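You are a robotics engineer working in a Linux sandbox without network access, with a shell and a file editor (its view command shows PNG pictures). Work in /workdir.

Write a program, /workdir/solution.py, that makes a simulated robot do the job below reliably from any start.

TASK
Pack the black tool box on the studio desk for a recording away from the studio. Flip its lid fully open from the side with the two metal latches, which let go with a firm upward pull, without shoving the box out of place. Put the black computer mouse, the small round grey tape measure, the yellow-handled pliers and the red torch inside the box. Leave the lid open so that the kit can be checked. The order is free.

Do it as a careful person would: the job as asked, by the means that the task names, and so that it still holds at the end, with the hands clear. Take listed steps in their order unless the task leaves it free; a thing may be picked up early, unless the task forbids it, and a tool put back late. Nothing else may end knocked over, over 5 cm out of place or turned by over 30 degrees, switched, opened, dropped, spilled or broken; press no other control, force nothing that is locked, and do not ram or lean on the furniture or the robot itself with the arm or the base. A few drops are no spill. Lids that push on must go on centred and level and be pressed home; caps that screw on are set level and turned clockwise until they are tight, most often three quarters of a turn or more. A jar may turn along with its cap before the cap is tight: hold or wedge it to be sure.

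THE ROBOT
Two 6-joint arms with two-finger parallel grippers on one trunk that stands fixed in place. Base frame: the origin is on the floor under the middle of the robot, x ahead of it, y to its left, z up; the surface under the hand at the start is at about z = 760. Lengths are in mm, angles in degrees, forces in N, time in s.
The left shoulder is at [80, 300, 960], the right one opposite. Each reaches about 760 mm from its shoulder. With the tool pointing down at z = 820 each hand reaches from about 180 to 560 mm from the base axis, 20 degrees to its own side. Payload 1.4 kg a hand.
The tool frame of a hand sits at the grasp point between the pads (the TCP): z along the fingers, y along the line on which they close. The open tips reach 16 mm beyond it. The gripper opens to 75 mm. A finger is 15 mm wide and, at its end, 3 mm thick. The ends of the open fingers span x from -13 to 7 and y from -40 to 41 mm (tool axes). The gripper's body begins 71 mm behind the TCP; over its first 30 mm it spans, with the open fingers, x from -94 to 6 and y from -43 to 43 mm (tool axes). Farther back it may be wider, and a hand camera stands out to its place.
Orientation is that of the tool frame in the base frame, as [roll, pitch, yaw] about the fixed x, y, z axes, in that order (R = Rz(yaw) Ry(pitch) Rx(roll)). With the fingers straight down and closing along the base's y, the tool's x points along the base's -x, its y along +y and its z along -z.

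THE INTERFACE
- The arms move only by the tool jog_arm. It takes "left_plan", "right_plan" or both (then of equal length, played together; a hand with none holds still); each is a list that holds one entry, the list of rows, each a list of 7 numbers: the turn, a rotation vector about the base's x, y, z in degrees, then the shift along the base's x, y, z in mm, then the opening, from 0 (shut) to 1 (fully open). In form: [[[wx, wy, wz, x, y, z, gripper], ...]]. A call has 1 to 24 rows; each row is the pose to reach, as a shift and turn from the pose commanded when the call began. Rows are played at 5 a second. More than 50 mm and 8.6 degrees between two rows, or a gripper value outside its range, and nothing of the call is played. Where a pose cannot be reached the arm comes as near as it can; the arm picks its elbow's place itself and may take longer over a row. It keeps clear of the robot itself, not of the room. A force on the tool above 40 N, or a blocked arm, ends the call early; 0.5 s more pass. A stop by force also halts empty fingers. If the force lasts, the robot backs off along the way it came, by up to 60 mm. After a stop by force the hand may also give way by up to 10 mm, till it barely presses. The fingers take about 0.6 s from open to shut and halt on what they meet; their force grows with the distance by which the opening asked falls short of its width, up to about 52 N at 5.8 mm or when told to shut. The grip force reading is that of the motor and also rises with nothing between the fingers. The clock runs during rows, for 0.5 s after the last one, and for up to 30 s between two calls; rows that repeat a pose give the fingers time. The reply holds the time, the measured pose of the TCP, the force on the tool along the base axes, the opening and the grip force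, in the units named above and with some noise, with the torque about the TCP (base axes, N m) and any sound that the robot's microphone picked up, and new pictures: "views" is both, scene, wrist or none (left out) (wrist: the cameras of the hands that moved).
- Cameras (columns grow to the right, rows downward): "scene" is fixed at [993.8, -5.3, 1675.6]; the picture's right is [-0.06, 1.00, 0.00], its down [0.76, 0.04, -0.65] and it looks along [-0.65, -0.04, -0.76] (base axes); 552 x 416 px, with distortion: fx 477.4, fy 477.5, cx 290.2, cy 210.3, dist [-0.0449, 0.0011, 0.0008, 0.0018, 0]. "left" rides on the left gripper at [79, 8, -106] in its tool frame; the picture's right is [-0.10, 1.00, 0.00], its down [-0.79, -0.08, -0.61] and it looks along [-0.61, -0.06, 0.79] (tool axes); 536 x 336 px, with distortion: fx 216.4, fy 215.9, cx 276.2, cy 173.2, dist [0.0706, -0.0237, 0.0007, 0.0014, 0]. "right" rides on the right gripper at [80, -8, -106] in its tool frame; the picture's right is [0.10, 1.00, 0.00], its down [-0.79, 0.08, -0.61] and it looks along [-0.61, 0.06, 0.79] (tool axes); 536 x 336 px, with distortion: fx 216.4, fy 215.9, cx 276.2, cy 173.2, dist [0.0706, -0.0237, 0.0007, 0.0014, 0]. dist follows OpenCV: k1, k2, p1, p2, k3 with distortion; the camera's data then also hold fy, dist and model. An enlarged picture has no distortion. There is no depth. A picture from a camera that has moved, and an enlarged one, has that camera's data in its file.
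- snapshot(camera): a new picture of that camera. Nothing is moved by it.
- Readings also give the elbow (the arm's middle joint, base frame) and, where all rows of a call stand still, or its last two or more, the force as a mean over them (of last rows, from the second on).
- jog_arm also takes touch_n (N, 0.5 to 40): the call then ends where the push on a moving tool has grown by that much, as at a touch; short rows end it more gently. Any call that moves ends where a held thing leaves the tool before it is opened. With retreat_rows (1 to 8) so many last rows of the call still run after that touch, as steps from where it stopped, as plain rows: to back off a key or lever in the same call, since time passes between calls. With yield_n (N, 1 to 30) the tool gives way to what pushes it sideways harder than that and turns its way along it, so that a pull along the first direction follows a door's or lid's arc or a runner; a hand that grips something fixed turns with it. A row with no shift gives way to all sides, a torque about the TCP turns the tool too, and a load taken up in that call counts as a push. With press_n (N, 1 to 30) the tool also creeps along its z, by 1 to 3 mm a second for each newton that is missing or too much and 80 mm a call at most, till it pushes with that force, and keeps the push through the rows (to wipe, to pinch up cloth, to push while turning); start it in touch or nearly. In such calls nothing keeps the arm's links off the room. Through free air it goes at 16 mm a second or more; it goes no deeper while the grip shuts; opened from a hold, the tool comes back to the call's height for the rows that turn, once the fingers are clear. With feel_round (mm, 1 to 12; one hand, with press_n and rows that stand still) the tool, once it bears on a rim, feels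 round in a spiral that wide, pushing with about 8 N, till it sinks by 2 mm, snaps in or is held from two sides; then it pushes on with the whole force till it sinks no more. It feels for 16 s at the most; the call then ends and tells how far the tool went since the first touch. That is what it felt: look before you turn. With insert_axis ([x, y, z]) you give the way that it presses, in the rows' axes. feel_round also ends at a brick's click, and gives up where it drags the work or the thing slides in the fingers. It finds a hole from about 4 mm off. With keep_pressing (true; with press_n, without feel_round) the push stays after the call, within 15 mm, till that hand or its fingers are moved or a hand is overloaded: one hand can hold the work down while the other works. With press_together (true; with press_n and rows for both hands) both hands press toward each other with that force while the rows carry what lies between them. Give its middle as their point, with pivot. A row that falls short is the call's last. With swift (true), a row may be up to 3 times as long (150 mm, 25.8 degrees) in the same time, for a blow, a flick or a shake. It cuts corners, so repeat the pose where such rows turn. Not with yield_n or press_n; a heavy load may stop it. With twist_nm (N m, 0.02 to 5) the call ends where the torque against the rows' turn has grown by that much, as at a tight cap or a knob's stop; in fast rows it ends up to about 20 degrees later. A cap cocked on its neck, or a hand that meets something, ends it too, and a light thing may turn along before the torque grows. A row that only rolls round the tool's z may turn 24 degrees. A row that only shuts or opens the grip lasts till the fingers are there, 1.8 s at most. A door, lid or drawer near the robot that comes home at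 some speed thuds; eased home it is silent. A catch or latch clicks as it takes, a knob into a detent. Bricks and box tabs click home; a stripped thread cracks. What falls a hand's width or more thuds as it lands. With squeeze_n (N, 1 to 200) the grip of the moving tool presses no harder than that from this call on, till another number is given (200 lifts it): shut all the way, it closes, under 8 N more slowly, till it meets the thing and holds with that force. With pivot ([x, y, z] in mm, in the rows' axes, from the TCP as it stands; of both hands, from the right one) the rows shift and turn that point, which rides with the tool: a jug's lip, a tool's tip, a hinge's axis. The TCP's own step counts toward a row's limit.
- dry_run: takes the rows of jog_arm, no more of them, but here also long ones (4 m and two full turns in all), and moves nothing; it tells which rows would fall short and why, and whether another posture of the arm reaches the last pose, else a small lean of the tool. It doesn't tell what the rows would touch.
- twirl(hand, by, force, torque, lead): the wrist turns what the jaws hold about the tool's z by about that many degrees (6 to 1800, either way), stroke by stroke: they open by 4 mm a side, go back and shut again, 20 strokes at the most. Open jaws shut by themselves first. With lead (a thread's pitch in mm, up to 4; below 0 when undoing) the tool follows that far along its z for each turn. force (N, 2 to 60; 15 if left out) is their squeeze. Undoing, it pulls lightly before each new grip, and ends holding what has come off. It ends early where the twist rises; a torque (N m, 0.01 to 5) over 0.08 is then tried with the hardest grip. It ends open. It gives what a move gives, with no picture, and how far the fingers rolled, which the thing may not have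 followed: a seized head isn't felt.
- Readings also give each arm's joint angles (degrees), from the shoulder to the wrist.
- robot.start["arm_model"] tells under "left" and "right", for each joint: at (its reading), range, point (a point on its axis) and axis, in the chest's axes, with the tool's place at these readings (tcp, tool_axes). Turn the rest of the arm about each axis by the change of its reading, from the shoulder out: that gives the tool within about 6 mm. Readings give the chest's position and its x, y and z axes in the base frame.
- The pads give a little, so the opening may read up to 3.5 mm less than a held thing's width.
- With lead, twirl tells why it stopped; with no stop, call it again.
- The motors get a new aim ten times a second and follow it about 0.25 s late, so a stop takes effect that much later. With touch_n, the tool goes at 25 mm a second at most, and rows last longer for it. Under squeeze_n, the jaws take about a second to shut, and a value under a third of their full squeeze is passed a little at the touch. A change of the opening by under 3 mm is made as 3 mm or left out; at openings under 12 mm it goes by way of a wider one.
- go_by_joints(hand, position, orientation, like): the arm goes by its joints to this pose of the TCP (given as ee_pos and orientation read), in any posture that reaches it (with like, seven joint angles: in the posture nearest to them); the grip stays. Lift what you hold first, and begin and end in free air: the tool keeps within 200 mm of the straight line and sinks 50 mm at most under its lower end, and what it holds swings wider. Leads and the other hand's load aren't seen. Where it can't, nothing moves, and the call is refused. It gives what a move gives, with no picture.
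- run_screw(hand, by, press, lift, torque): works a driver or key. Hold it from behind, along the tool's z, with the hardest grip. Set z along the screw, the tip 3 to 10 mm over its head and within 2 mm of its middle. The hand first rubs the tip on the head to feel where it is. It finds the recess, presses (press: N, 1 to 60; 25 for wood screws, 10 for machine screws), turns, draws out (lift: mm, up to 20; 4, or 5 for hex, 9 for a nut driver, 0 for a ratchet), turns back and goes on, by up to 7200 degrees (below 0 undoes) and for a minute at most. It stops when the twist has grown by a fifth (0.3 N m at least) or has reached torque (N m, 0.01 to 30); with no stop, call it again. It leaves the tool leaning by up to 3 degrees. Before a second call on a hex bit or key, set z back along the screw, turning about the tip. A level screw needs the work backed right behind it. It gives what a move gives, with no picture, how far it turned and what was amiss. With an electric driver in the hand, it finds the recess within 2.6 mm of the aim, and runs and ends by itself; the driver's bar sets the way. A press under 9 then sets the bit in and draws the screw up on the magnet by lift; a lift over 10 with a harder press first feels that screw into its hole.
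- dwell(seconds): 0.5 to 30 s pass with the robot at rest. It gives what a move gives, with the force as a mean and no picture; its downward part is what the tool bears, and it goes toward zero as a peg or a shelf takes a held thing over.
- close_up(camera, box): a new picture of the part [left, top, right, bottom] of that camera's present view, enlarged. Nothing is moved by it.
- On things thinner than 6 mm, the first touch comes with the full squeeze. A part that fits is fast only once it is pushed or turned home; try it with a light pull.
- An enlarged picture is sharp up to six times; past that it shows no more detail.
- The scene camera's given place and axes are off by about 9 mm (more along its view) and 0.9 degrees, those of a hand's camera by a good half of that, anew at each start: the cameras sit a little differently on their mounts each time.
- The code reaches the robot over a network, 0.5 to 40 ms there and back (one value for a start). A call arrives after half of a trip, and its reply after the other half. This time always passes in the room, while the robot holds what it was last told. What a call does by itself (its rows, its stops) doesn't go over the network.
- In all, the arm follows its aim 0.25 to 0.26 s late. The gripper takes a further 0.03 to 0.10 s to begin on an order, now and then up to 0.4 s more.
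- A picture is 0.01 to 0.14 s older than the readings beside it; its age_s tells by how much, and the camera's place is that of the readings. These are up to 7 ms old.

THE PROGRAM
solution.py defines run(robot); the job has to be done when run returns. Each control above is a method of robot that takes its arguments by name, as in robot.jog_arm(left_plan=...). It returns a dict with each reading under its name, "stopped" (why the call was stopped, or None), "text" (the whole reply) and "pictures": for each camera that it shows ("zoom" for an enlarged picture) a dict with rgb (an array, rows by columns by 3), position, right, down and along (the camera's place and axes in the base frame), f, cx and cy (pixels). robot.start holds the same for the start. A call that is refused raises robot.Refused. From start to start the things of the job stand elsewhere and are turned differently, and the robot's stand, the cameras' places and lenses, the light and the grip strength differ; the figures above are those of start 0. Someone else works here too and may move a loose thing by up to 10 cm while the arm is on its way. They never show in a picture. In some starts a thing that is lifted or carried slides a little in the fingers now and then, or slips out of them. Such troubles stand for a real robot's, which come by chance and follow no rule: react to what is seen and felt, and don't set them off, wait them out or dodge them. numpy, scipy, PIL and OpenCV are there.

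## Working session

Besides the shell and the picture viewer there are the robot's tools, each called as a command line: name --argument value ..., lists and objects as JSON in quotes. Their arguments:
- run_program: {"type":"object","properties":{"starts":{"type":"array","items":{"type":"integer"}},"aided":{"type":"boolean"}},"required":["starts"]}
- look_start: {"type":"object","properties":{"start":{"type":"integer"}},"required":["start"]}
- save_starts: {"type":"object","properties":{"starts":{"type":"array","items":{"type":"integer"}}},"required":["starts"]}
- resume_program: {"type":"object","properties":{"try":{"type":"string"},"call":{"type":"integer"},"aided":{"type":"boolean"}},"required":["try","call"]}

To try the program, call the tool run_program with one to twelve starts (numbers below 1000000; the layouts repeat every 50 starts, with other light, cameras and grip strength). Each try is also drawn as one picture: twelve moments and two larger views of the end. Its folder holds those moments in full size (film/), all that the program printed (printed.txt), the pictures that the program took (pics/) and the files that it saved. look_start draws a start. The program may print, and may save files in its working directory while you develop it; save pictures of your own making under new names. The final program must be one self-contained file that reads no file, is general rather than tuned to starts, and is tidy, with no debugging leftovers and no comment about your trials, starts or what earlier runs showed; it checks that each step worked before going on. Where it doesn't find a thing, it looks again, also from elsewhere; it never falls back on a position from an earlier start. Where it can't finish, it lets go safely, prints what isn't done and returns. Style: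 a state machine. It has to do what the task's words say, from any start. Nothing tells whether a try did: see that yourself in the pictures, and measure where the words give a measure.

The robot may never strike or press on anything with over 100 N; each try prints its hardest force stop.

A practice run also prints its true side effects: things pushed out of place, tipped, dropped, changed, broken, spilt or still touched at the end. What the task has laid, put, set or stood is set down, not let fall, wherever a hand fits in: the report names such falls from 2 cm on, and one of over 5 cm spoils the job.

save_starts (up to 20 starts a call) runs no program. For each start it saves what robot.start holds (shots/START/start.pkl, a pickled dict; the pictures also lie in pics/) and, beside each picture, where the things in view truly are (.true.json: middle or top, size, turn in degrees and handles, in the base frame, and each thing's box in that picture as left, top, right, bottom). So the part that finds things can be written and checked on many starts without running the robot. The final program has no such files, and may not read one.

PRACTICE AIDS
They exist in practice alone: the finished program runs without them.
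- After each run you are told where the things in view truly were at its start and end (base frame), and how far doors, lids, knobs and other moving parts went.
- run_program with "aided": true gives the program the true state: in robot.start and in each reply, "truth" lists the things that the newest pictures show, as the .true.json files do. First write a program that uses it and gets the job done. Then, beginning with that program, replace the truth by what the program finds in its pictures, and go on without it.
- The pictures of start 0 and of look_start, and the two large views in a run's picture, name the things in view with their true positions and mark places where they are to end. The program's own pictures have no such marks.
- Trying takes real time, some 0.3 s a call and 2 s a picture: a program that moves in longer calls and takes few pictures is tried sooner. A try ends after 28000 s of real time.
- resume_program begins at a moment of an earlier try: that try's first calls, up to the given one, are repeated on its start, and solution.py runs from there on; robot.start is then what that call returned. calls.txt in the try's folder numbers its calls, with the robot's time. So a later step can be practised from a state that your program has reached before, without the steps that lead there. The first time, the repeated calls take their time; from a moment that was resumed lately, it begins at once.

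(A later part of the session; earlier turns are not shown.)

resume_program --try "038_start7" --call 48 --aided true

```text
start 7: the program ran to its end; ended at 535 s after 180 calls; force stops 0; side effects: none; picture: runs/047_start7/film.png
truly, at the start (base frame, mm): tool box lid middle [575.0, -3.0, 927.0], turned to -0.0 degrees (shut 0.0, open 105.0); computer mouse middle [576.0, -388.0, 779.0], turned -54.0 degrees; tool box middle [574.0, -3.0, 821.0], turned 89.0 degrees; tape measure middle [341.0, 234.0, 793.0], turned -109.0 degrees; pliers middle [399.0, -444.0, 768.0], turned -61.0 degrees; torch middle [325.0, 7.0, 782.0], turned -124.0 degrees; notepad middle [430.0, 430.0, 764.0], turned -90.0 degrees; water bottle middle [640.0, 390.0, 866.0], turned -90.0 degrees; tumbler middle [540.0, -510.0, 806.0], turned -90.0 degrees; lid middle [640.0, 390.0, 970.0], turned -90.0 degrees; controller record key middle [720.0, -284.0, 794.0], slid to -0.0 (shut 0.0, open 3.0); controller play key middle [720.0, -318.0, 794.0], slid to -0.0 (shut 0.0, open 3.0); controller arm key middle [720.0, -250.0, 794.0], slid to -0.0 (shut 0.0, open 3.0); controller stop key middle [720.0, -352.0, 794.0], slid to -0.0 (shut 0.0, open 3.0); controller undo key middle [720.0, -386.0, 794.0], slid to -0.0 (shut 0.0, open 3.0); controller bounce key middle [720.0, -420.0, 794.0], slid to -0.0 (shut 0.0, open 3.0)
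truly, at the end (base frame, mm): tool box lid middle [583.0, 3.0, 927.0], turned to -0.0 degrees (shut 0.0, open 105.0); computer mouse middle [576.0, -388.0, 779.0], turned -54.0 degrees; tool box middle [582.0, 3.0, 822.0], turned 91.0 degrees; tape measure middle [341.0, 234.0, 793.0], turned -109.0 degrees; pliers middle [399.0, -444.0, 768.0], turned -61.0 degrees; torch middle [325.0, 7.0, 782.0], turned -124.0 degrees; interface speaker pair key middle [802.0, 37.0, 814.0], slid to -0.0 (shut 0.0, open 3.0); interface mute key middle [799.0, 72.0, 814.0], slid to -0.0 (shut 0.0, open 3.0); interface monitor knob middle [844.0, -45.0, 821.0], turned to 67.5 degrees (shut 0.0, open 270.0); audio interface middle [840.0, 0.0, 785.0], turned -85.0 degrees; controller arm key middle [720.0, -250.0, 794.0], slid to -0.0 (shut 0.0, open 3.0); lid middle [640.0, 390.0, 970.0], turned -90.0 degrees; water bottle middle [640.0, 390.0, 866.0], turned -90.0 degrees; controller record key middle [720.0, -284.0, 794.0], slid to -0.0 (shut 0.0, open 3.0); controller play key middle [720.0, -318.0, 794.0], slid to -0.0 (shut 0.0, open 3.0); notepad middle [430.0, 430.0, 764.0], turned -90.0 degrees
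truly, parts that move: tool box lid turns from 0 (shut) to 105 (open) degrees: -0 at the start, -0 to 0.1 on the way, -0 at the end; controller record key slides from 0 (shut) to 3 (open) mm: -0 at the start, -0 to -0 on the way, -0 at the end; controller play key slides from 0 (shut) to 3 (open) mm: -0 at the start, -0 to -0 on the way, -0 at the end; controller arm key slides from 0 (shut) to 3 (open) mm: -0 at the start, -0 to -0 on the way, -0 at the end; controller stop key slides from 0 (shut) to 3 (open) mm: -0 at the start, -0 to -0 on the way, -0 at the end; controller undo key slides from 0 (shut) to 3 (open) mm: -0 at the start, -0 to -0 on the way, -0 at the end; controller bounce key slides from 0 (shut) to 3 (open) mm: -0 at the start, -0 to -0 on the way, -0 at the end; interface mute key slides from 0 (shut) to 3 (open) mm: -0 at the start, -0 to -0 on the way, -0 at the end
liers Packing right [  0.5  30.8  -0.6  -1.6  89.9  16.1   5.8   3.9  73.7  33.9 -12.1] 20.34 fall 4.89
== 75 choose t 152
torch Packing right [  0.4  -6.2  18.1 -22.   90.   21.   19.8   3.  -83.3  -6.2  23. ] 6.23 fall 0.06
== 76 choose t 152
mouse Packing left [ -0.8 -14.9  -3.2   1.6  88.8 -39.8   2.9  13.1  96.6 -15.   -6.5] 16.74 fall 0.74
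== 77 choose t 152
tape measure Packing left [ -0.8  -9.6  -1.2   0.2  90.  -47.8  -3.7   8.6  94.5 -10.1  -9.5] 21.63 fall 1.43
== 78 choose t 152
== 79 unlatch t 152
lift left 18 [ -0.3  43.7  10.7  38.5 -17.3] 5 Flick [  2.9 -21.    1.9 -93.9] 12
bar left 22.1 miss [-1.3 -3.2 -8.5]
bar left 22.1 miss [-2.  -0.5 -8.5]
96 pulled [-2.3 -2.9  0.5] | lid 0.0 z 7 3 box [53.  46.9] 182.0
bar left 22.1 miss [-2.9 -0.8 -7.3]
  pull 7 rise 3 22.3
  pull 10 rise 4 22.3
  pull 12 rise 5 22.3
bar left 22.1 miss [-2.9 -0.5 -8.9]
  call 115 STOP row 2 (left hand): the arm was blocked
121 ready 3.97 [ 2.1 10.8 -0.4] [-0.4 -1.  -2.3] | lid 0.0 z 1 1 box [42.7 51.9] 184.0
123 blow 0 width 22.1 | lid 0.0 z 1 1 box [47.4 64.6] 185.0
unlatch: the carry bar is not in the hand
== 131 recover t 312
  anchor left [  7.9 -15.5  10.7] [-3.6 -2.5 -0.8]
box fit [ 22.1 -15.8  -0.1] 0.0 0.26 0.21
box fit [23.6 -3.8 -3.5] 0.44 0.3 0.23
box fit [-11.2 -15.1   2.3] 0.0 0.28 0.2
recover: the box is not where it was
== 148 recover t 349
box fit [5.5 6.5 0.1] 0.0 0.33 0.12
== 153 choose t 364
== 154 unlatch t 364
lift left 18 [-0.6 39.2 13.9 41.6 -6.7] 3 Flick [ 12.7 -18.1  -0.  -84.3] 3
bar left 22.1 miss [-2.  -4.5 -9.1]
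  pull 7 rise 5 22.1
  pull 10 rise 5 22.1
  pull 12 rise 6 22.1
bar left 21.8 miss [-5.6 -1.4 -4.7]
  call 184 STOP row 2 (left hand): the arm was blocked
190 ready 3.02 [ 3.2 11.7  0.1] [ 0.1  0.  -3.1] | lid 0.0 z 1 1 box [44.7 56.9] 183.0
192 blow 1 width 21.8 | lid -0.0 z 1 1 box [56.2 65.4] 183.0
unlatch: the carry bar is not in the hand
== 199 recover t 454
  anchor left [  6.8 -16.8  19.9] [-3.9 -3.5 -1.3]
box fit [25.  -9.2 -2.6] 0.0 0.24 0.18
box fit [22.8 -8.6 -4.3] 0.0 0.3 0.19
box fit [-12.3  -9.1  -0.7] 2.19 0.35 0.22
== 217 choose t 495
== 218 unlatch t 495
lift left 18 [ -0.3  40.6   9.4  36.8 -14.7] 8 Flick [  4.5 -21.3   1.7 -92.6] 12
  call 228 STOP row 2 (left hand): the held thing left the tool
unlatch: the carry bar is not in the hand
== 228 recover t 535
Not done: the pliers is not in the box; the torch is not in the box; the mouse is not in the box; the tape measure is not in the box; the lid is not open.
```

```bash
cd /workdir; ls; ls dev; wc -l dev/p*.py; cat dev/build.sh; head -c 3000 runs/047_start7/printed.txt
```

```text
dev
pics
runs
shots
solution.py
start0
view
boxP.pkl
build.sh
common.py
data.py
dry.py
fake.py
feas.py
feas2.py
kin.py
lib0.py
mkck.py
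mkstate.py
mont.py
off.py
ov_arm.py
p1_kin.py
p2_eye.py
p2b_cal.py
p2c_find.py
p3_arm.py
p4_box.py
p4_old.bak
p5_things.py
p6_job.py
p6_old.bak
p6_old2.bak
p6_old3.bak
probe_bot.py
probe_latch.py
sfm.py
sim.py
sim2.py
sim3.py
state.py
t1.py
t10.py
t11.py
t12.py
t13.py
t14.py
t15.py
t16.py
t17.py
t18.py
t19.py
t2.py
t20.py
t21.py
t22.py
t23.py
t24.py
t25.py
t3.py
t30.py
t31.py
t32.py
t33.py
t34.py
t35.py
t36.py
t37.py
t38.py
t39.py
t4.py
t40.py
t41.py
t42.py
t43.py
t44.py
t45.py
t46.py
t47.py
t48.py
t5.py
t50.py
t51.py
t52.py
t53.py
t54.py
t55.py
t56.py
t57.py
t58.py
t59.py
t6.py
t60.py
t7.py
t8.py
t9.py
tail_lid.py
tail_log.py
tail_res.py
x1.py
x10.py
x11.py
x2.py
x3.py
x4.py
x5.py
x6.py
x7.py
x7lib.py
x8.py
x9.py
  318 dev/p1_kin.py
  130 dev/p2_eye.py
   98 dev/p2b_cal.py
  143 dev/p2c_find.py
  161 dev/p3_arm.py
  234 dev/p4_box.py
  226 dev/p5_things.py
  552 dev/p6_job.py
   51 dev/probe_bot.py
   40 dev/probe_latch.py
 1953 total
#!/bin/sh
# usage: build.sh [dev tails...]
cd /workdir/dev; cat p1_kin.py p2_eye.py p2b_cal.py p2c_find.py p3_arm.py p4_box.py $(ls p5_*.py 2>/dev/null) p6_job.py "$@" > ../solution.py
== 48 unlatch t 85
lift left 18 [  0.5 -10.8   7.9  32.2  -1.1] 15 Flick [ -0.    1.   10.1 -89.8] 6
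unlatch: the carry bar is not in the hand
== 57 recover t 116
box fit [25.  -5.9  3.9] 3.53 0.17 0.13
box fit [ 56.1 -38.2   2.3] 0.0 0.34 0.26
box fit [ 56.7 -38.6   2.9] 0.0 0.35 0.24
== 74 choose t 152
pliers Packing right [  0.5  30.8  -0.6  -1.6  89.9  16.1   5.8   3.9  73.7  33.9 -12.1] 20.34 fall 4.89
== 75 choose t 152
torch Packing right [  0.4  -6.2  18.1 -22.   90.   21.   19.8   3.  -83.3  -6.2  23. ] 6.23 fall 0.06
== 76 choose t 152
mouse Packing left [ -0.8 -14.9  -3.2   1.6  88.8 -39.8   2.9  13.1  96.6 -15.   -6.5] 16.74 fall 0.74
== 77 choose t 152
tape measure Packing left [ -0.8  -9.6  -1.2   0.2  90.  -47.8  -3.7   8.6  94.5 -10.1  -9.5] 21.63 fall 1.43
== 78 choose t 152
== 79 unlatch t 152
lift left 18 [ -0.3  43.7  10.7  38.5 -17.3] 5 Flick [  2.9 -21.    1.9 -93.9] 12
bar left 22.1 miss [-1.3 -3.2 -8.5]
bar left 22.1 miss [-2.  -0.5 -8.5]
96 pulled [-2.3 -2.9  0.5] | lid 0.0 z 7 3 box [53.  46.9] 182.0
bar left 22.1 miss [-2.9 -0.8 -7.3]
  pull 7 rise 3 22.3
  pull 10 rise 4 22.3
  pull 12 rise 5 22.3
bar left 22.1 miss [-2.9 -0.5 -8.9]
  call 115 STOP row 2 (left hand): the arm was blocked
121 ready 3.97 [ 2.1 10.8 -0.4] [-0.4 -1.  -2.3] | lid 0.0 z 1 1 box [42.7 51.9] 184.0
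123 blow 0 width 22.1 | lid 0.0 z 1 1 box [47.4 64.6] 185.0
unlatch: the carry bar is not in the hand
== 131 recover t 312
  anchor left [  7.9 -15.5  10.7] [-3.6 -2.5 -0.8]
box fit [ 22.1 -15.8  -0.1] 0.0 0.26 0.21
box fit [23.6 -3.8 -3.5] 0.44 0.3 0.23
box fit [-11.2 -15.1   2.3] 0.0 0.28 0.2
recover: the box is not where it was
== 148 recover t 349
box fit [5.5 6.5 0.1] 0.0 0.33 0.12
== 153 choose t 364
== 154 unlatch t 364
lift left 18 [-0.6 39.2 13.9 41.6 -6.7] 3 Flick [ 12.7 -18.1  -0.  -84.3] 3
bar left 22.1 miss [-2.  -4.5 -9.1]
  pull 7 rise 5 22.1
  pull 10 rise 5 22.1
  pull 12 rise 6 22.1
bar left 21.8 miss [-5.6 -1.4 -4.7]
  call 184 STOP row 2 (left hand): the arm was blocked
190 ready 3.02 [ 3.2 11.7  0.1] [ 0.1  0.  -3.1] | lid 0.0 z 1 1 box [44.7 56.9] 183.0
192 blow 1 width 21.8 | lid -0.0 z 1 1 box [56.2 65.4] 183.0
unlatch: the carry bar is not in the hand
== 199 recover t 454
  anchor left [  6.8 -16.8  19.9] [-3.9 -3.5 -1.3]
box fit [25.  -9.2 -2.6] 0.0 0.24 0.18
box fit [22.8 -8.6 -4.3] 0.0 0.3 0.19
box fit [-12.3  -9.1  -0.7] 2.19 0.35 0.22
== 217 choose t 495
== 218 unlatch t 495
lift left 18 [ -0.3  40.6   9.4  36.8 -14.7] 8 Flick [  4.5 -21.3   1.7 -92.6] 12
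  call 228 STOP row 2 (left hand): the held thing left the tool
unlatch: the carry bar is not in the hand
== 228 recover t 535
Not done: the pliers is not in the box; the torch is not in the box; the mouse is not in the box; the tape measure is not in the box; the lid is not open.
```

```bash
cd /workdir; cat dev/p6_job.py
```

```text
# ----------------------------------------------------------------- the job

SURVEY = np.array([[-25, 30, 70, 75, 40, 75], [-40, 10, 95, 65, 35, 110], [-35, -5, 110, 80, 35, 100],
                   [50, 20, 70, 80, -5, 60], [30, 30, 35, 80, 30, 100], [40, -40, 115, 65, 10, 40],
                   [-20, -40, 95, 75, 20, -75], [45, 5, 105, 45, -35, -95], [55, 10, 95, 60, -40, -110],
                   [30, 30, 65, 75, -30, -65]], float)
PARK = np.array([-30, -10, 90, 75, 0, 0], float)
FIXED = [DESK_TOP, CHEST, MAST]
UNSEEN = Solid([700, 0, DESK], [520, 900, 215])
CAMERA, SIGHT = np.array([80.0, 0.0, -106.0]), unit([-0.33, 0.0, 0.94])
BOX_WEIGHT, LID_WEIGHT, LID_RISE = 17.0, 6.0, 15.0
LID_TRIES, THING_TRIES, PATIENCE = 10, 7, 30


def own(side, q):
    """A posture of the right arm, mirrored for the left one."""
    return q * np.array([-SIDES[side], 1, 1, 1, -SIDES[side], -SIDES[side]])


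class Job:
    """The state machine: each state is a method that returns the name of the next one."""

    def __init__(self, robot):
        self.robot = robot
        self.arms = {side: Arm(robot, side) for side in SIDES}
        self.arms["right"].other, self.arms["left"].other = self.arms.values()
        self.things = [Thing(kind) for kind in KINDS]
        self.views, self.bystanders, self.box, self.home, self.reach = [], [], None, None, None
        self.thing, self.move = None, None
        self.latched, self.tries, self.failures = True, 0, 0

    # -- helpers

    def room(self, but=None):
        """What stands still, without the box."""
        return FIXED + self.bystanders + [solid for thing in self.things if thing is not but and not thing.held
                                          for solid in thing.solids()]

    def around(self, arm):
        """Everything that an arm keeps clear of on its way."""
        return self.room() + self.box.solids() + arm.other.solids()

    def go(self, arm, q, margin=35.0):
        if not arm.travel(q, self.around(arm), margin):
            raise Failed("the %s arm met something on its way" % arm.side)

    def park(self, arm):
        self.go(arm, own(arm.side, PARK))

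    # -- looking round

    def survey(self):
        """Take pictures all round, calibrate the arms by them, and find the box, the things and what stands near."""
        high, first = FIXED + [UNSEEN], not self.views
        for arm in self.arms.values() if first else ():
            self.views.append(View(arm.side, self.robot.start))
            tcp = arm.pose[0]
            arm.straight(np.append(tcp[:2], max(tcp[2], DESK + 235)), step=30)
            arm.travel(own(arm.side, PARK), high)
        for arm in self.arms.values():
            for q in SURVEY if first else SURVEY[RANDOM.permutation(len(SURVEY))[:5]] + RANDOM.uniform(-9, 9, (5, 6)) * (1, 0, 0, 0, 1, 1):
                arm.travel(own(arm.side, q), high + arm.other.solids(), 20)
                self.views.append(arm.look())
            arm.travel(own(arm.side, PARK), high + arm.other.solids(), 20)
        matches = calibrate(self.views, {side: arm.calibration for side, arm in self.arms.items()})
        for arm in self.arms.values():
            arm.goal = arm.q
        place, score = BOX_LOOK.locate(self.views, (330, -250), (760, 350), tries=3)[0]
        note("matches", matches, "box", place, round(score, 2))  #D
        if matches < 150 or score < 0.45:
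            raise Failed("the box is not clearly seen")
        both = place + np.array([[0, 0, 0], [0, 0, 180]])
        self.box = Box(both[agreement(LATCH_EDGES, "grey", 0.6, self.views, *frames(both)).argmax()])
        self.home = self.box.place.copy()
        for thing in self.things:
            thing.place, score = thing.kind.look.locate(self.views, *REGION, self.box.solids())[0]
            thing.seen = score > thing.kind.sure + 0.12
            note(thing.kind.name, thing.place, round(score, 2), offset(self, thing))  #D
        for look, count, height, radius in ((BOTTLE_LOOK, 1, 215, 36), (CUP_LOOK, 2, 95, 45)):
            for place, score in look.locate(self.views, (300, -650), (740, 600), self.box.solids() + self.bystanders, tries=16)[:count]:
                if score > 0.33:
                    self.bystanders.append(Solid([*place[:2], DESK], (0, 0, height - 0.6 * radius), radius=radius))
                    note("bystander", height, place[:2], round(score, 2), level=2)  #D
        return "choose"

    def look_at(self, arms, points, distance, screens, earlier):
        """A picture of some points, by the arm that sees them best and from another side than `earlier` views."""
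        def score(q):
            tcp, axes, _ = forward(arm.side, q)
            eye = tcp + apply(axes, CAMERA)
            x, y, z = np.moveaxis(unit(points - eye[:, None]) @ axes, -1, 0)
            down, across, ray = abs(np.degrees(np.arctan2(-x, z)) - 17), abs(np.degrees(np.arcsin(y))), unit(middle - eye)
            value = -(2 * np.maximum(down - 11, 0) + 2 * np.maximum(across - 33, 0) + 0.3 * (down + across)).mean(1)
            value -= 0.1 * abs(np.linalg.norm(middle - eye, axis=1) - distance) + 60 * np.maximum(ray[:, 2] + 0.75, 0)
            value -= 0.04 * np.linalg.norm((q - arm.goal) * Q_WEIGHT, axis=1) + 60 * sum(s.hides(eye, middle) for s in screens)
            value -= sum(60 * np.maximum(0.5 - np.linalg.norm(ray - unit(middle - view.position), axis=1), 0) for view in earlier)
            return value + 2 * room_and_gap(arm.side, q, arm.balls, solids, 40)

        plans, middle = [], points.mean(0)
        for arm in arms:
            arm.opening, solids = OPEN, self.around(arm)
            plans.append((*search(score, Q_LOW + 12, Q_HIGH - 12, 4000, 7), arm))
        q, _, arm = max(plans, key=lambda plan: plan[1])
        self.go(arm, q)
        return arm.look()

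    def find_box(self):
        """Look at the box and correct its place and its lid's angle."""
        box, views = self.box, []
        corners = grid((-190, 190), (-95, 95), [125])
        points = np.vstack([pose_of(frame, corners)[0] for frame in (box.frame, box.frame, box.lid_frame(box.angle))])
        screens = [box.block(box.lid_frame(box.angle), (0, 0, 150), (260, 140, 30))] if box.is_open else []
        for reach in (25, 110, 110):
            for arm in self.arms.values():
                views.append(self.look_at([arm], points, 450, screens, views))
            (_, rival), (state, score) = sorted((box.fit(views, reach, angles) for angles in ((0, 4), (80, 108))), key=lambda fit: fit[1])
            note("box fit", state[:3] - box.place, state[3], score, rival)  #D
            if score > max(0.3, rival + 0.08) and np.linalg.norm(state[:2] - box.place[:2]) < 0.8 * reach:
                box.place, box.angle = state[:3], state[3]
                self.home = self.home if self.tries else box.place.copy()
                return
        raise Failed("the box is not where it was")

    def spot(self, thing, centre, reach, in_box):
        """Look at an area from two sides, then more closely at its likeliest spot; True if the thing is there."""
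        level, aim, views = DESK + in_box * Box.FLOOR, centre, []
        screens = self.box.solids() + self.bystanders
        for _ in range(4):
            points = np.append(aim, level + 20) + grid((-1, 1), (-1, 1), [0]) * (reach / 2 if len(views) < 2 else 30)
            views.append(self.look_at(self.arms.values(), points, 280, self.box.solids(), views))
            if len(views) > 1:
                found = [(*kind.look.locate(views, centre - reach, centre + reach, screens, level, 20,
                                            lambda places: self.box.contains(places) == in_box)[0], kind) for kind in thing.forms]
                place, score, kind = max(found, key=lambda find: find[1] - find[2].sure)
                note("  spot", len(views), in_box, kind.name, place - thing.place, score, truth(self, thing, place))  #D
                if score > kind.sure:
                    thing.kind, thing.place, thing.packed, thing.seen = kind, place, in_box, True
                    return True
                if score < kind.near:
                    break
                aim = place[:2]
        return False

    def find(self):
        """Look for a thing round its last place, then in the box and all over the desk."""
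        thing = self.thing
        areas = [(thing.place[:2], 150, False)]
        if self.box.is_open:
            areas.insert(1 - self.box.contains(thing.place), (self.box.place[:2], 200, True))
        wide = grid((310, 580), (-400, -60, 280))
        areas += [(centre, 180, False) for centre in sorted(wide, key=lambda centre: np.linalg.norm(centre - thing.place[:2]))]
        if not any(self.spot(thing, *area) for area in areas):
            thing.tries += 3
            print("The %s is not to be seen." % thing.kind.name)
        return "choose"

    # -- the lid

    def come_to_bar(self, lift):
        arm = self.arms[lift.side]
        arm.opening = 50.0
        self.go(arm, lift.posture(0, 30))
        arm.settle()
        return arm

    def take_bar(self, arm, lift, press=4):
        """Grip the carry bar deep between the pads, and note how the hand then lies in the box's frame."""
        arm.weight, arm.opening, arm.squeeze = 0.0, 50.0, 200
        arm.straight(*lift.poses(1), step=6)
        for arm.weight, arm.opening, arm.squeeze, rows in ((-3, 28.0, 200, 3), (-press, 0.0, 2, 5), (-press, 0.0, 200, 3)):
            arm.play([arm.goal] * rows)
        self.check_bar(arm)
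        origin, axes = self.box.frame
        self.box.place[:2] += (arm.miss @ axes[:, 1]) * axes[:2, 1]
        lift.held = (arm.pose[0] - self.box.frame[0]) @ axes, axes.T @ arm.pose[1]
        note("bar", arm.side, arm.width, "miss", arm.miss @ self.box.frame[1], level=2)  #D

    def check_bar(self, arm):
        if not 14 < arm.width < 30:
            raise Failed("the carry bar is not in the hand")

    def leave_bar(self, arm, lift, angle):
        arm.grip(50)
        arm.weight, arm.trim = 0.0, np.zeros(6)
        arm.straight(*lift.poses(angle, 30))

    def move_bar(self, arm, lift, height):
        """Bring the bar over the box's own place, with the box hanging by `height` or sliding on the desk.

        False if it comes up too easily for the whole box to hang from it.
        """
        tcp, axes = pose_of(Box(self.home).frame, *lift.held)
        arm.weight, arm.trim = BOX_WEIGHT * (height > 0), np.zeros(6)
        aim = inverse(arm.side, tcp + (height or 2) * UP, axes, nearest=True)
        arm.follow(joint_line(arm.q, aim), 8)
        for _ in range(8):
            miss = arm.miss * (1, 1, height > 0)
            note("  move_bar", height, arm.miss @ self.box.frame[1], arm.width, level=3)  #D
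            self.check_bar(arm)
            if miss[2] > 12:
                return False
            if np.linalg.norm(miss) < (4 if height else 7):
                break
            arm.trim = np.clip(arm.trim + swung(arm.side, aim, -0.7 * miss) - aim, -8, 8)
            arm.play([aim] * 2)
        self.box.place = self.home + np.append((arm.pose[0] - tcp)[:2], rotvec(arm.pose[1] @ axes.T)[2])
        return True

    def lower_bar(self, arm, lift):
        """Let the bar down in a grip that it can turn in, and tell from the hand where the box then stands."""
        self.check_bar(arm)
        tcp, axes = pose_of(self.box.frame, *lift.held)
        arm.weight, arm.trim = 0.0, np.zeros(6)
        arm.squeeze = 10 if arm.pose[0][2] > tcp[2] + LID_RISE else arm.squeeze
        arm.follow(joint_line(arm.q, inverse(arm.side, tcp, axes, nearest=True)), 8)
        arm.play([arm.goal] * 3)
        self.check_bar(arm)
        self.box.place[:2] += arm.miss[:2]

    def set_back(self, arm, lift):
        """Where the box has shifted, draw it back to its own place by the bar."""
        if np.linalg.norm((self.box.place - self.home) * (1, 1, 2)) > 12:
            self.move_bar(arm, lift, 0)
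            arm.trim = np.zeros(6)
            arm.play([arm.q] * 2)

    def lid_comes(self, arm, lift):
        """Pull on the bar in a light grip, too weakly for the whole box; True if the lid comes up."""
        arm.squeeze, arm.trim = 18, np.zeros(6)
        for arm.weight in (7, 10, 12):
            arm.play([lift.posture(6)] * 5)
            self.check_bar(arm)
            rise = arm.pose[0][2] - DESK - lift.held[0][2]
            note("  pull", arm.weight, "rise", round(rise), arm.width, level=2 - (arm.weight == 12 or rise > LID_RISE))  #D
            if rise > LID_RISE:
                return True
        return False

    def plan_unlatch(self):
        plans, plane = [], self.box.frame[1][:, 1:]
        for (side, arm), style in itertools.product(self.arms.items(), (Flick, Knock)):
            lift = max((Lift(self.box, side, angle, self.room(), style.LEAN, BOX_WEIGHT * (style.HANG > 0)) for angle in (18, 8)),
                       key=lambda lift: min(lift.value, 5) + 0.4 * lift.angle)
            if lift.value > -15:
                holder = [solid for tug in ((0, 0), style.TUG) for solid in arm.solids(swung(side, lift.posture(0), plane @ tug), 12)]
                plans.append((lift, style(self.box, arm.other.side, self.room() + holder)))
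        if not plans:
            raise Failed("the carry bar is out of reach")
        return max(plans, key=lambda plan: min(plan[0].value, 0) + plan[0].value + plan[1].value)

    def jolt(self, arm, lift, blow, level):
        """Both hands' brisk rows; they end with the box on the desk and the striking hand clear."""
        helper, plane = arm.other, self.box.frame[1][:, 1:]
        tugs, strokes = blow.LEVELS[min(level, len(blow.LEVELS) - 1)]
        if blow.HANG and not self.move_bar(arm, lift, blow.HANG):
            return
        height = blow.HANG and arm.pose[0][2] - DESK - lift.held[0][2]
        helper.follow(joint_line(helper.goal, blow.posture(blow.START, height=height)), 10)
        helper.settle()
        watch(self, "ready", height, arm.miss @ self.box.frame[1], helper.miss @ self.box.frame[1], level=2)  #D
        self.check_bar(arm)
        start = arm.goal
        rows = [arm.order(swung(arm.side, start, plane @ tug)) for tug in tugs]
        arm.weight, arm.trim = 2.0, np.zeros(6)
        rows.append(arm.order(swung(arm.side, start, (4 - blow.HANG) * UP)))
        jog({arm: rows, helper: [helper.order(blow.posture(shift, height=height)) for shift in (*strokes, blow.CLEAR)]}, swift=True)
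        watch(self, "blow", level, "width", arm.width)  #D
        helper.follow(joint_line(helper.goal, blow.posture(blow.CLEAR)), 20)

    def unlatch(self):
        """One hand pulls the carry bar up firmly. Where that only lifts the box, the other one jolts it, harder each time."""
        lift, blow = self.plan_unlatch()
        note("lift", lift.side, lift.angle, lift.choice, round(lift.value), type(blow).__name__, blow.choice, round(blow.value))  #D
        helper = self.arms[blow.side]
        self.park(helper.other)
        helper.opening = 0.0
        self.go(helper, blow.posture(blow.CLEAR), 25)
        arm = self.come_to_bar(lift)
        while True:
            self.take_bar(arm, lift)
            self.set_back(arm, lift)
            self.latched = not (self.tries and self.lid_comes(arm, lift))
            self.lower_bar(arm, lift)
            if not self.latched or self.tries > LID_TRIES:
                break
            self.take_bar(arm, lift, 7)
            if self.tries:
                self.jolt(arm, lift, blow, self.tries - 1)
            else:
                self.move_bar(arm, lift, 10)
                watch(self, "pulled", arm.miss @ self.box.frame[1], level=2)  #D
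            self.tries += 1
            self.lower_bar(arm, lift)
        self.leave_bar(arm, lift, 0)
        watch(self, "set back", self.box.place - self.home, "latched", self.latched)  #D
        self.find_box()
        return "choose"

    def plan_lid(self):
        room = self.room()
        plans = [(Lift(self.box, side, 103, room + arm.other.solids(own(arm.other.side, PARK))), None) for side, arm in self.arms.items()]
        for angle in (20, 14, 9):
            if max(lift.value for lift, _ in plans) > 6:
                break
            for side, arm in self.arms.items():
                lift = Lift(self.box, side, angle, room)
                if lift.value > -10:
                    holder = arm.solids(lift.posture(0)) + arm.solids(lift.posture(angle))
                    push = Push(self.box, arm.other.side, angle, room, holder)
                    lift.value = min(lift.value, push.value + 6)
                    plans.append((lift, push))
        return max(plans, key=lambda plan: plan[0].value)

    def swing_lid(self, arm, lift, start, end):
        angles = np.linspace(start, end, int((end - start) / 3.5) + 2)[1:]
        jog({arm: [arm.order(lift.posture(angle), self.box.lid_load(angle)) for angle in angles]})

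    def open_lid(self):
        """Raise the lid by its bar; where that hand cannot take it all the way, the other one pushes it over."""
        lift, push = self.plan_lid()
        note("lift", lift.side, lift.angle, lift.choice, round(lift.value), push and (push.choice, round(push.value)))  #D
        helper = self.arms[lift.side].other
        self.park(helper)
        if push:
            self.park(helper.other)
            helper.opening = 0.0
            self.go(helper, push.posture(push.first, 70))
            helper.settle()
        arm = self.come_to_bar(lift)
        self.take_bar(arm, lift)
        self.latched = not self.lid_comes(arm, lift)
        if self.latched:
            self.lower_bar(arm, lift)
            raise Failed("the lid does not come up")
        self.swing_lid(arm, lift, min(lift.angle, 9), lift.angle)
        self.check_bar(arm)
        watch(self, "lifted", arm.width, arm.miss @ self.box.frame[1])  #D
        if push:
            helper.straight(*push.poses(push.first), step=10)
            helper.weight = LID_WEIGHT / 3
            helper.play(push.posture(np.linspace(push.first, push.wedge, 4)))
            watch(self, "under", helper.miss @ self.box.frame[1])  #D
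        self.leave_bar(arm, lift, lift.angle)
        self.box.angle = lift.angle if push else Box.WIDE_OPEN
        self.park(arm)
        watch(self, "left")  #D
        if push:
            helper.play(push.posture(np.arange(push.wedge, push.LAST, 2.5)))
            watch(self, "pushed", helper.miss @ self.box.frame[1])  #D
            helper.weight = 0.0
            helper.straight(helper.pose[0] - 25 * self.box.frame[1][:, 1])
            helper.opening = OPEN
            self.box.angle = Box.WIDE_OPEN
            self.park(helper)
        self.find_box()
        watch(self, "end")  #D
        if not self.box.is_open:
            raise Failed("the lid did not stay open")
        return "choose"

    # -- the things

    def plan_move(self, thing):
        """The next move for a thing and its worth: into the box, or first to a spot from which that goes better."""
        opened, room = Box(self.box.place, Box.WIDE_OPEN), self.room(thing)
        self.reach = self.reach or {side: Reach(opened, side, FIXED + self.bystanders) for side in SIDES}
        packed = [solid for other in self.things if other.packed and other is not thing for solid in other.solids()]

        def packings(anywhere):
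            return [Packing(thing, side, room, opened, self.reach[side], packed, anywhere) for side in SIDES]

        plans = [(packing.value, packing) for packing in packings(False)]
        direct = max(value for value, _ in plans)
        for packing, side in itertools.product(packings(True) if direct < 8 else (), SIDES):
            if packing.value > direct + 8:
                staging = Staging(thing, side, room + opened.solids(), packing)
                plans.append((packing.value + min(staging.value - 10, 0) - 8, staging))
                if not self.box.is_open and staging.value < 10:
                    staging = Staging(thing, side, room + self.box.solids(), packing, early=True)
                    plans.append((packing.value + min(staging.value - 10, 0) - 11, staging))
        return max(plans, key=lambda plan: plan[0])[::-1]

    def choose(self):
        """Pick the next step. A thing that is better taken while the lid is shut is moved aside first."""
        left = [thing for thing in self.things if not thing.packed and thing.tries < THING_TRIES]
        if not self.box.is_open:
            left = [thing for thing in left if not thing.waits]
            if not left:
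                return "finish" if self.latched and self.tries > LID_TRIES else "unlatch" if self.latched else "open_lid"
        if not left:
            return "finish"
        thing = self.thing = min(left, key=lambda thing: thing.tries)
        if not thing.seen:
            return "find"
        self.move, value = self.plan_move(thing)
        note(thing.kind.name, type(self.move).__name__, self.move.side, self.move.choice, value, "fall", self.move.choice is not None and self.move.target(self.move.choice)[2])  #D
        if not self.box.is_open and not self.move.early:
            thing.waits = True
        elif value > -8 - 12 * thing.tries:
            return "pick"
        else:
            thing.tries += 1
        return "choose"

    def pick(self):
        """Hover over the thing, make sure that it still lies there, and take it."""
        move, thing = self.move, self.thing
        kind, arm, hover = move.kind, self.arms[move.side], move.choice[4]
        self.park(arm.other)
        arm.opening = OPEN
        self.go(arm, inverse(arm.side, *backed(*move.hold(), hover), nearest=True))
        arm.settle(3)
        views = [arm.look()]
        place, score = kind.look.adjust(views, thing.place)
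        rival = kind.look.locate(views, thing.place[:2] - 110, thing.place[:2] + 110, self.box.solids(), tries=12)[0]
        note("  hover", place - thing.place, score, "rival", rival[0] - place, rival[1], truth(self, thing, place))  #D
        thing.seen, thing.tries = False, thing.tries + 1
        if score < kind.near or rival[1] > score + 0.08:
            return "find"
        thing.place, arm.opening = place, kind.opening
        arm.straight(*backed(*move.hold(), 30), step=15)
        arm.settle()
        if not arm.straight(*move.hold(), step=8) or np.linalg.norm(arm.miss) > 9:
            raise Failed("the fingers met something over the " + kind.name)
        note("  down", arm.miss @ arm.pose[1], level=2)  #D
        arm.weight, arm.opening, arm.squeeze = -3.0 * (kind is PLIERS), 0.0, 30
        arm.play([arm.goal] * 7)
        note("  grip", arm.width, arm.miss @ arm.pose[1])  #D
        if not kind.fits(arm.width):
            raise Failed("the %s is not in the hand" % kind.name)
        arm.weight, arm.load, thing.held = kind.weight, np.c_[move.load(move.choice), kind.balls[:, 3]], True
        self.carry(arm, backed(*move.hold(), hover), 10)
        note("  up", arm.width, truth(self, thing), level=2)  #D
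        return "put"

    def carry(self, arm, pose, step, slack=15.0):
        """A straight move with the thing in the hand; where it is held up, the hand goes back."""
        start = forward(arm.side, arm.goal)[:2]
        done = arm.straight(*pose, step=step)
        if not self.thing.kind.fits(arm.width):
            raise Failed("the %s has slipped" % self.thing.kind.name)
        if not done or np.linalg.norm(arm.miss) > slack:
            note("  held up", arm.miss, truth(self, self.thing))  #D
            arm.straight(*start)
            raise Failed("the %s met something" % self.thing.kind.name)

    def let_go(self, arm):
        """Open the fingers a little, and note where that leaves the thing."""
        thing = self.thing
        origin, axes = pose_of(arm.pose, *relative(self.move.grip(self.move.choice)))
        thing.place, thing.held = np.append(origin[:2], np.degrees(np.arctan2(axes[1, 0], axes[0, 0]))), False
        arm.weight, arm.load, arm.opening = 0.0, np.zeros((0, 4)), min(arm.width + 13, OPEN)
        arm.play([arm.goal] * 4)

    def set_down(self, arm, way):
        """Carry the thing to the last pose of a way, go down it to the first, let go and come back."""
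        self.go(arm, inverse(arm.side, *way[-1], nearest=True))
        note("  over", arm.width, truth(self, self.thing))  #D
        for pose in way[:0:-1]:
            self.carry(arm, pose, 12, 15 if pose is not way[1] else 30)
            arm.settle(2.5 if np.linalg.norm(arm.miss) < 8 else np.inf)
        self.carry(arm, backed(*way[0], 0, -3), 6, 45)
        note("  set", arm.width, arm.miss, truth(self, self.thing))  #D
        self.let_go(arm)
        arm.straight(*way[1], step=8)
        arm.straight(*way[-1], step=20)
        note("  left", truth(self, self.thing, self.thing.place))  #D

    def put(self):
        """Set the thing down in the box, or on its spot on the desk."""
        move = self.move
        self.set_down(self.arms[move.side], [backed(*move.target(move.choice)[:2], *step) for step in move.WAY_OUT])
        self.thing.tries -= 1
        self.thing.packed, self.thing.waits = isinstance(move, Packing), True
        return "check"

    def check(self):
        """See that the thing lies where it was put. What was let go deep in the box is there unless it shows outside."""
        thing = self.thing
        if not self.spot(thing, thing.place[:2], 70, thing.packed) and thing.packed:
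            self.spot(thing, self.box.place[:2], 200, True) or self.spot(thing, self.box.place[:2], 330, False)
        return "choose"

    # -- failures and the end

    def lower(self, arm):
        """With no way left to a better spot, lower what the hand holds till it stands, and let go."""
        for _ in range(30):
            if not arm.straight(forward(arm.side, arm.goal)[0] - 15 * UP) or arm.miss[2] > 12:
                break
        self.let_go(arm)

    def empty(self, arm):
        """Take a held thing back to where it lay, and draw the fingers off whatever they touch."""
        if len(arm.load):
            arm.play([arm.goal] * 3)
            if not self.thing.kind.fits(arm.width):
                note("  slipped at", arm.pose[0], arm.width, truth(self, self.thing, self.thing.place))  #D
                self.let_go(arm)
            elif self.failures > PATIENCE:
                self.lower(arm)
            else:
                self.set_down(arm, [backed(*self.move.hold(), back) for back in (0, 22, self.move.choice[4])])
        if arm.opening < OPEN:
            arm.weight, arm.trim, arm.opening = 0.0, np.zeros(6), min(arm.width + 13, OPEN)
            arm.play([arm.q] * 3)
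            arm.straight(*backed(*arm.pose, 35))
            arm.opening = OPEN

    def recover(self):
        """After a failed step: empty the hands, and see how the box stands."""
        for arm in self.arms.values():
            self.empty(arm)
        if self.failures > PATIENCE:
            return "finish"
        if not self.box:
            return "survey"
        self.find_box()
        return "choose"

    def finish(self):
        """Take a last look at the lid, and get the hands clear."""
        if self.box and self.failures <= PATIENCE:
            was_open = self.box.is_open
            self.find_box()
            if was_open and not self.box.is_open:
                raise Failed("the lid has fallen")
        for arm in self.arms.values() if self.box else ():
            self.park(arm)
        return "done"

    def report(self):
        undone = ["the %s is not in the box" % thing.kind.name for thing in self.things if not thing.packed]
        undone += [] if self.box and self.box.is_open else ["the lid is not open"]
        print("Not done: %s." % "; ".join(undone) if undone else "The kit is in the box and the lid is open.")


def run(robot):
    job, state = Job(robot), "survey"
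    job, state = resumed(job, state)  #D
    while state != "done" and job.failures < PATIENCE + 4:
        checkpoint(job, state)  #D
        try:
            state = getattr(job, state)()
        except (Failed, robot.Refused) as problem:
            print("%s: %s" % (state, problem))
            job.failures, state = job.failures + 1, "recover"
            if job.failures > DEV_PATIENCE: break  #D
    checkpoint(job, state)  #D
    job.report()
```

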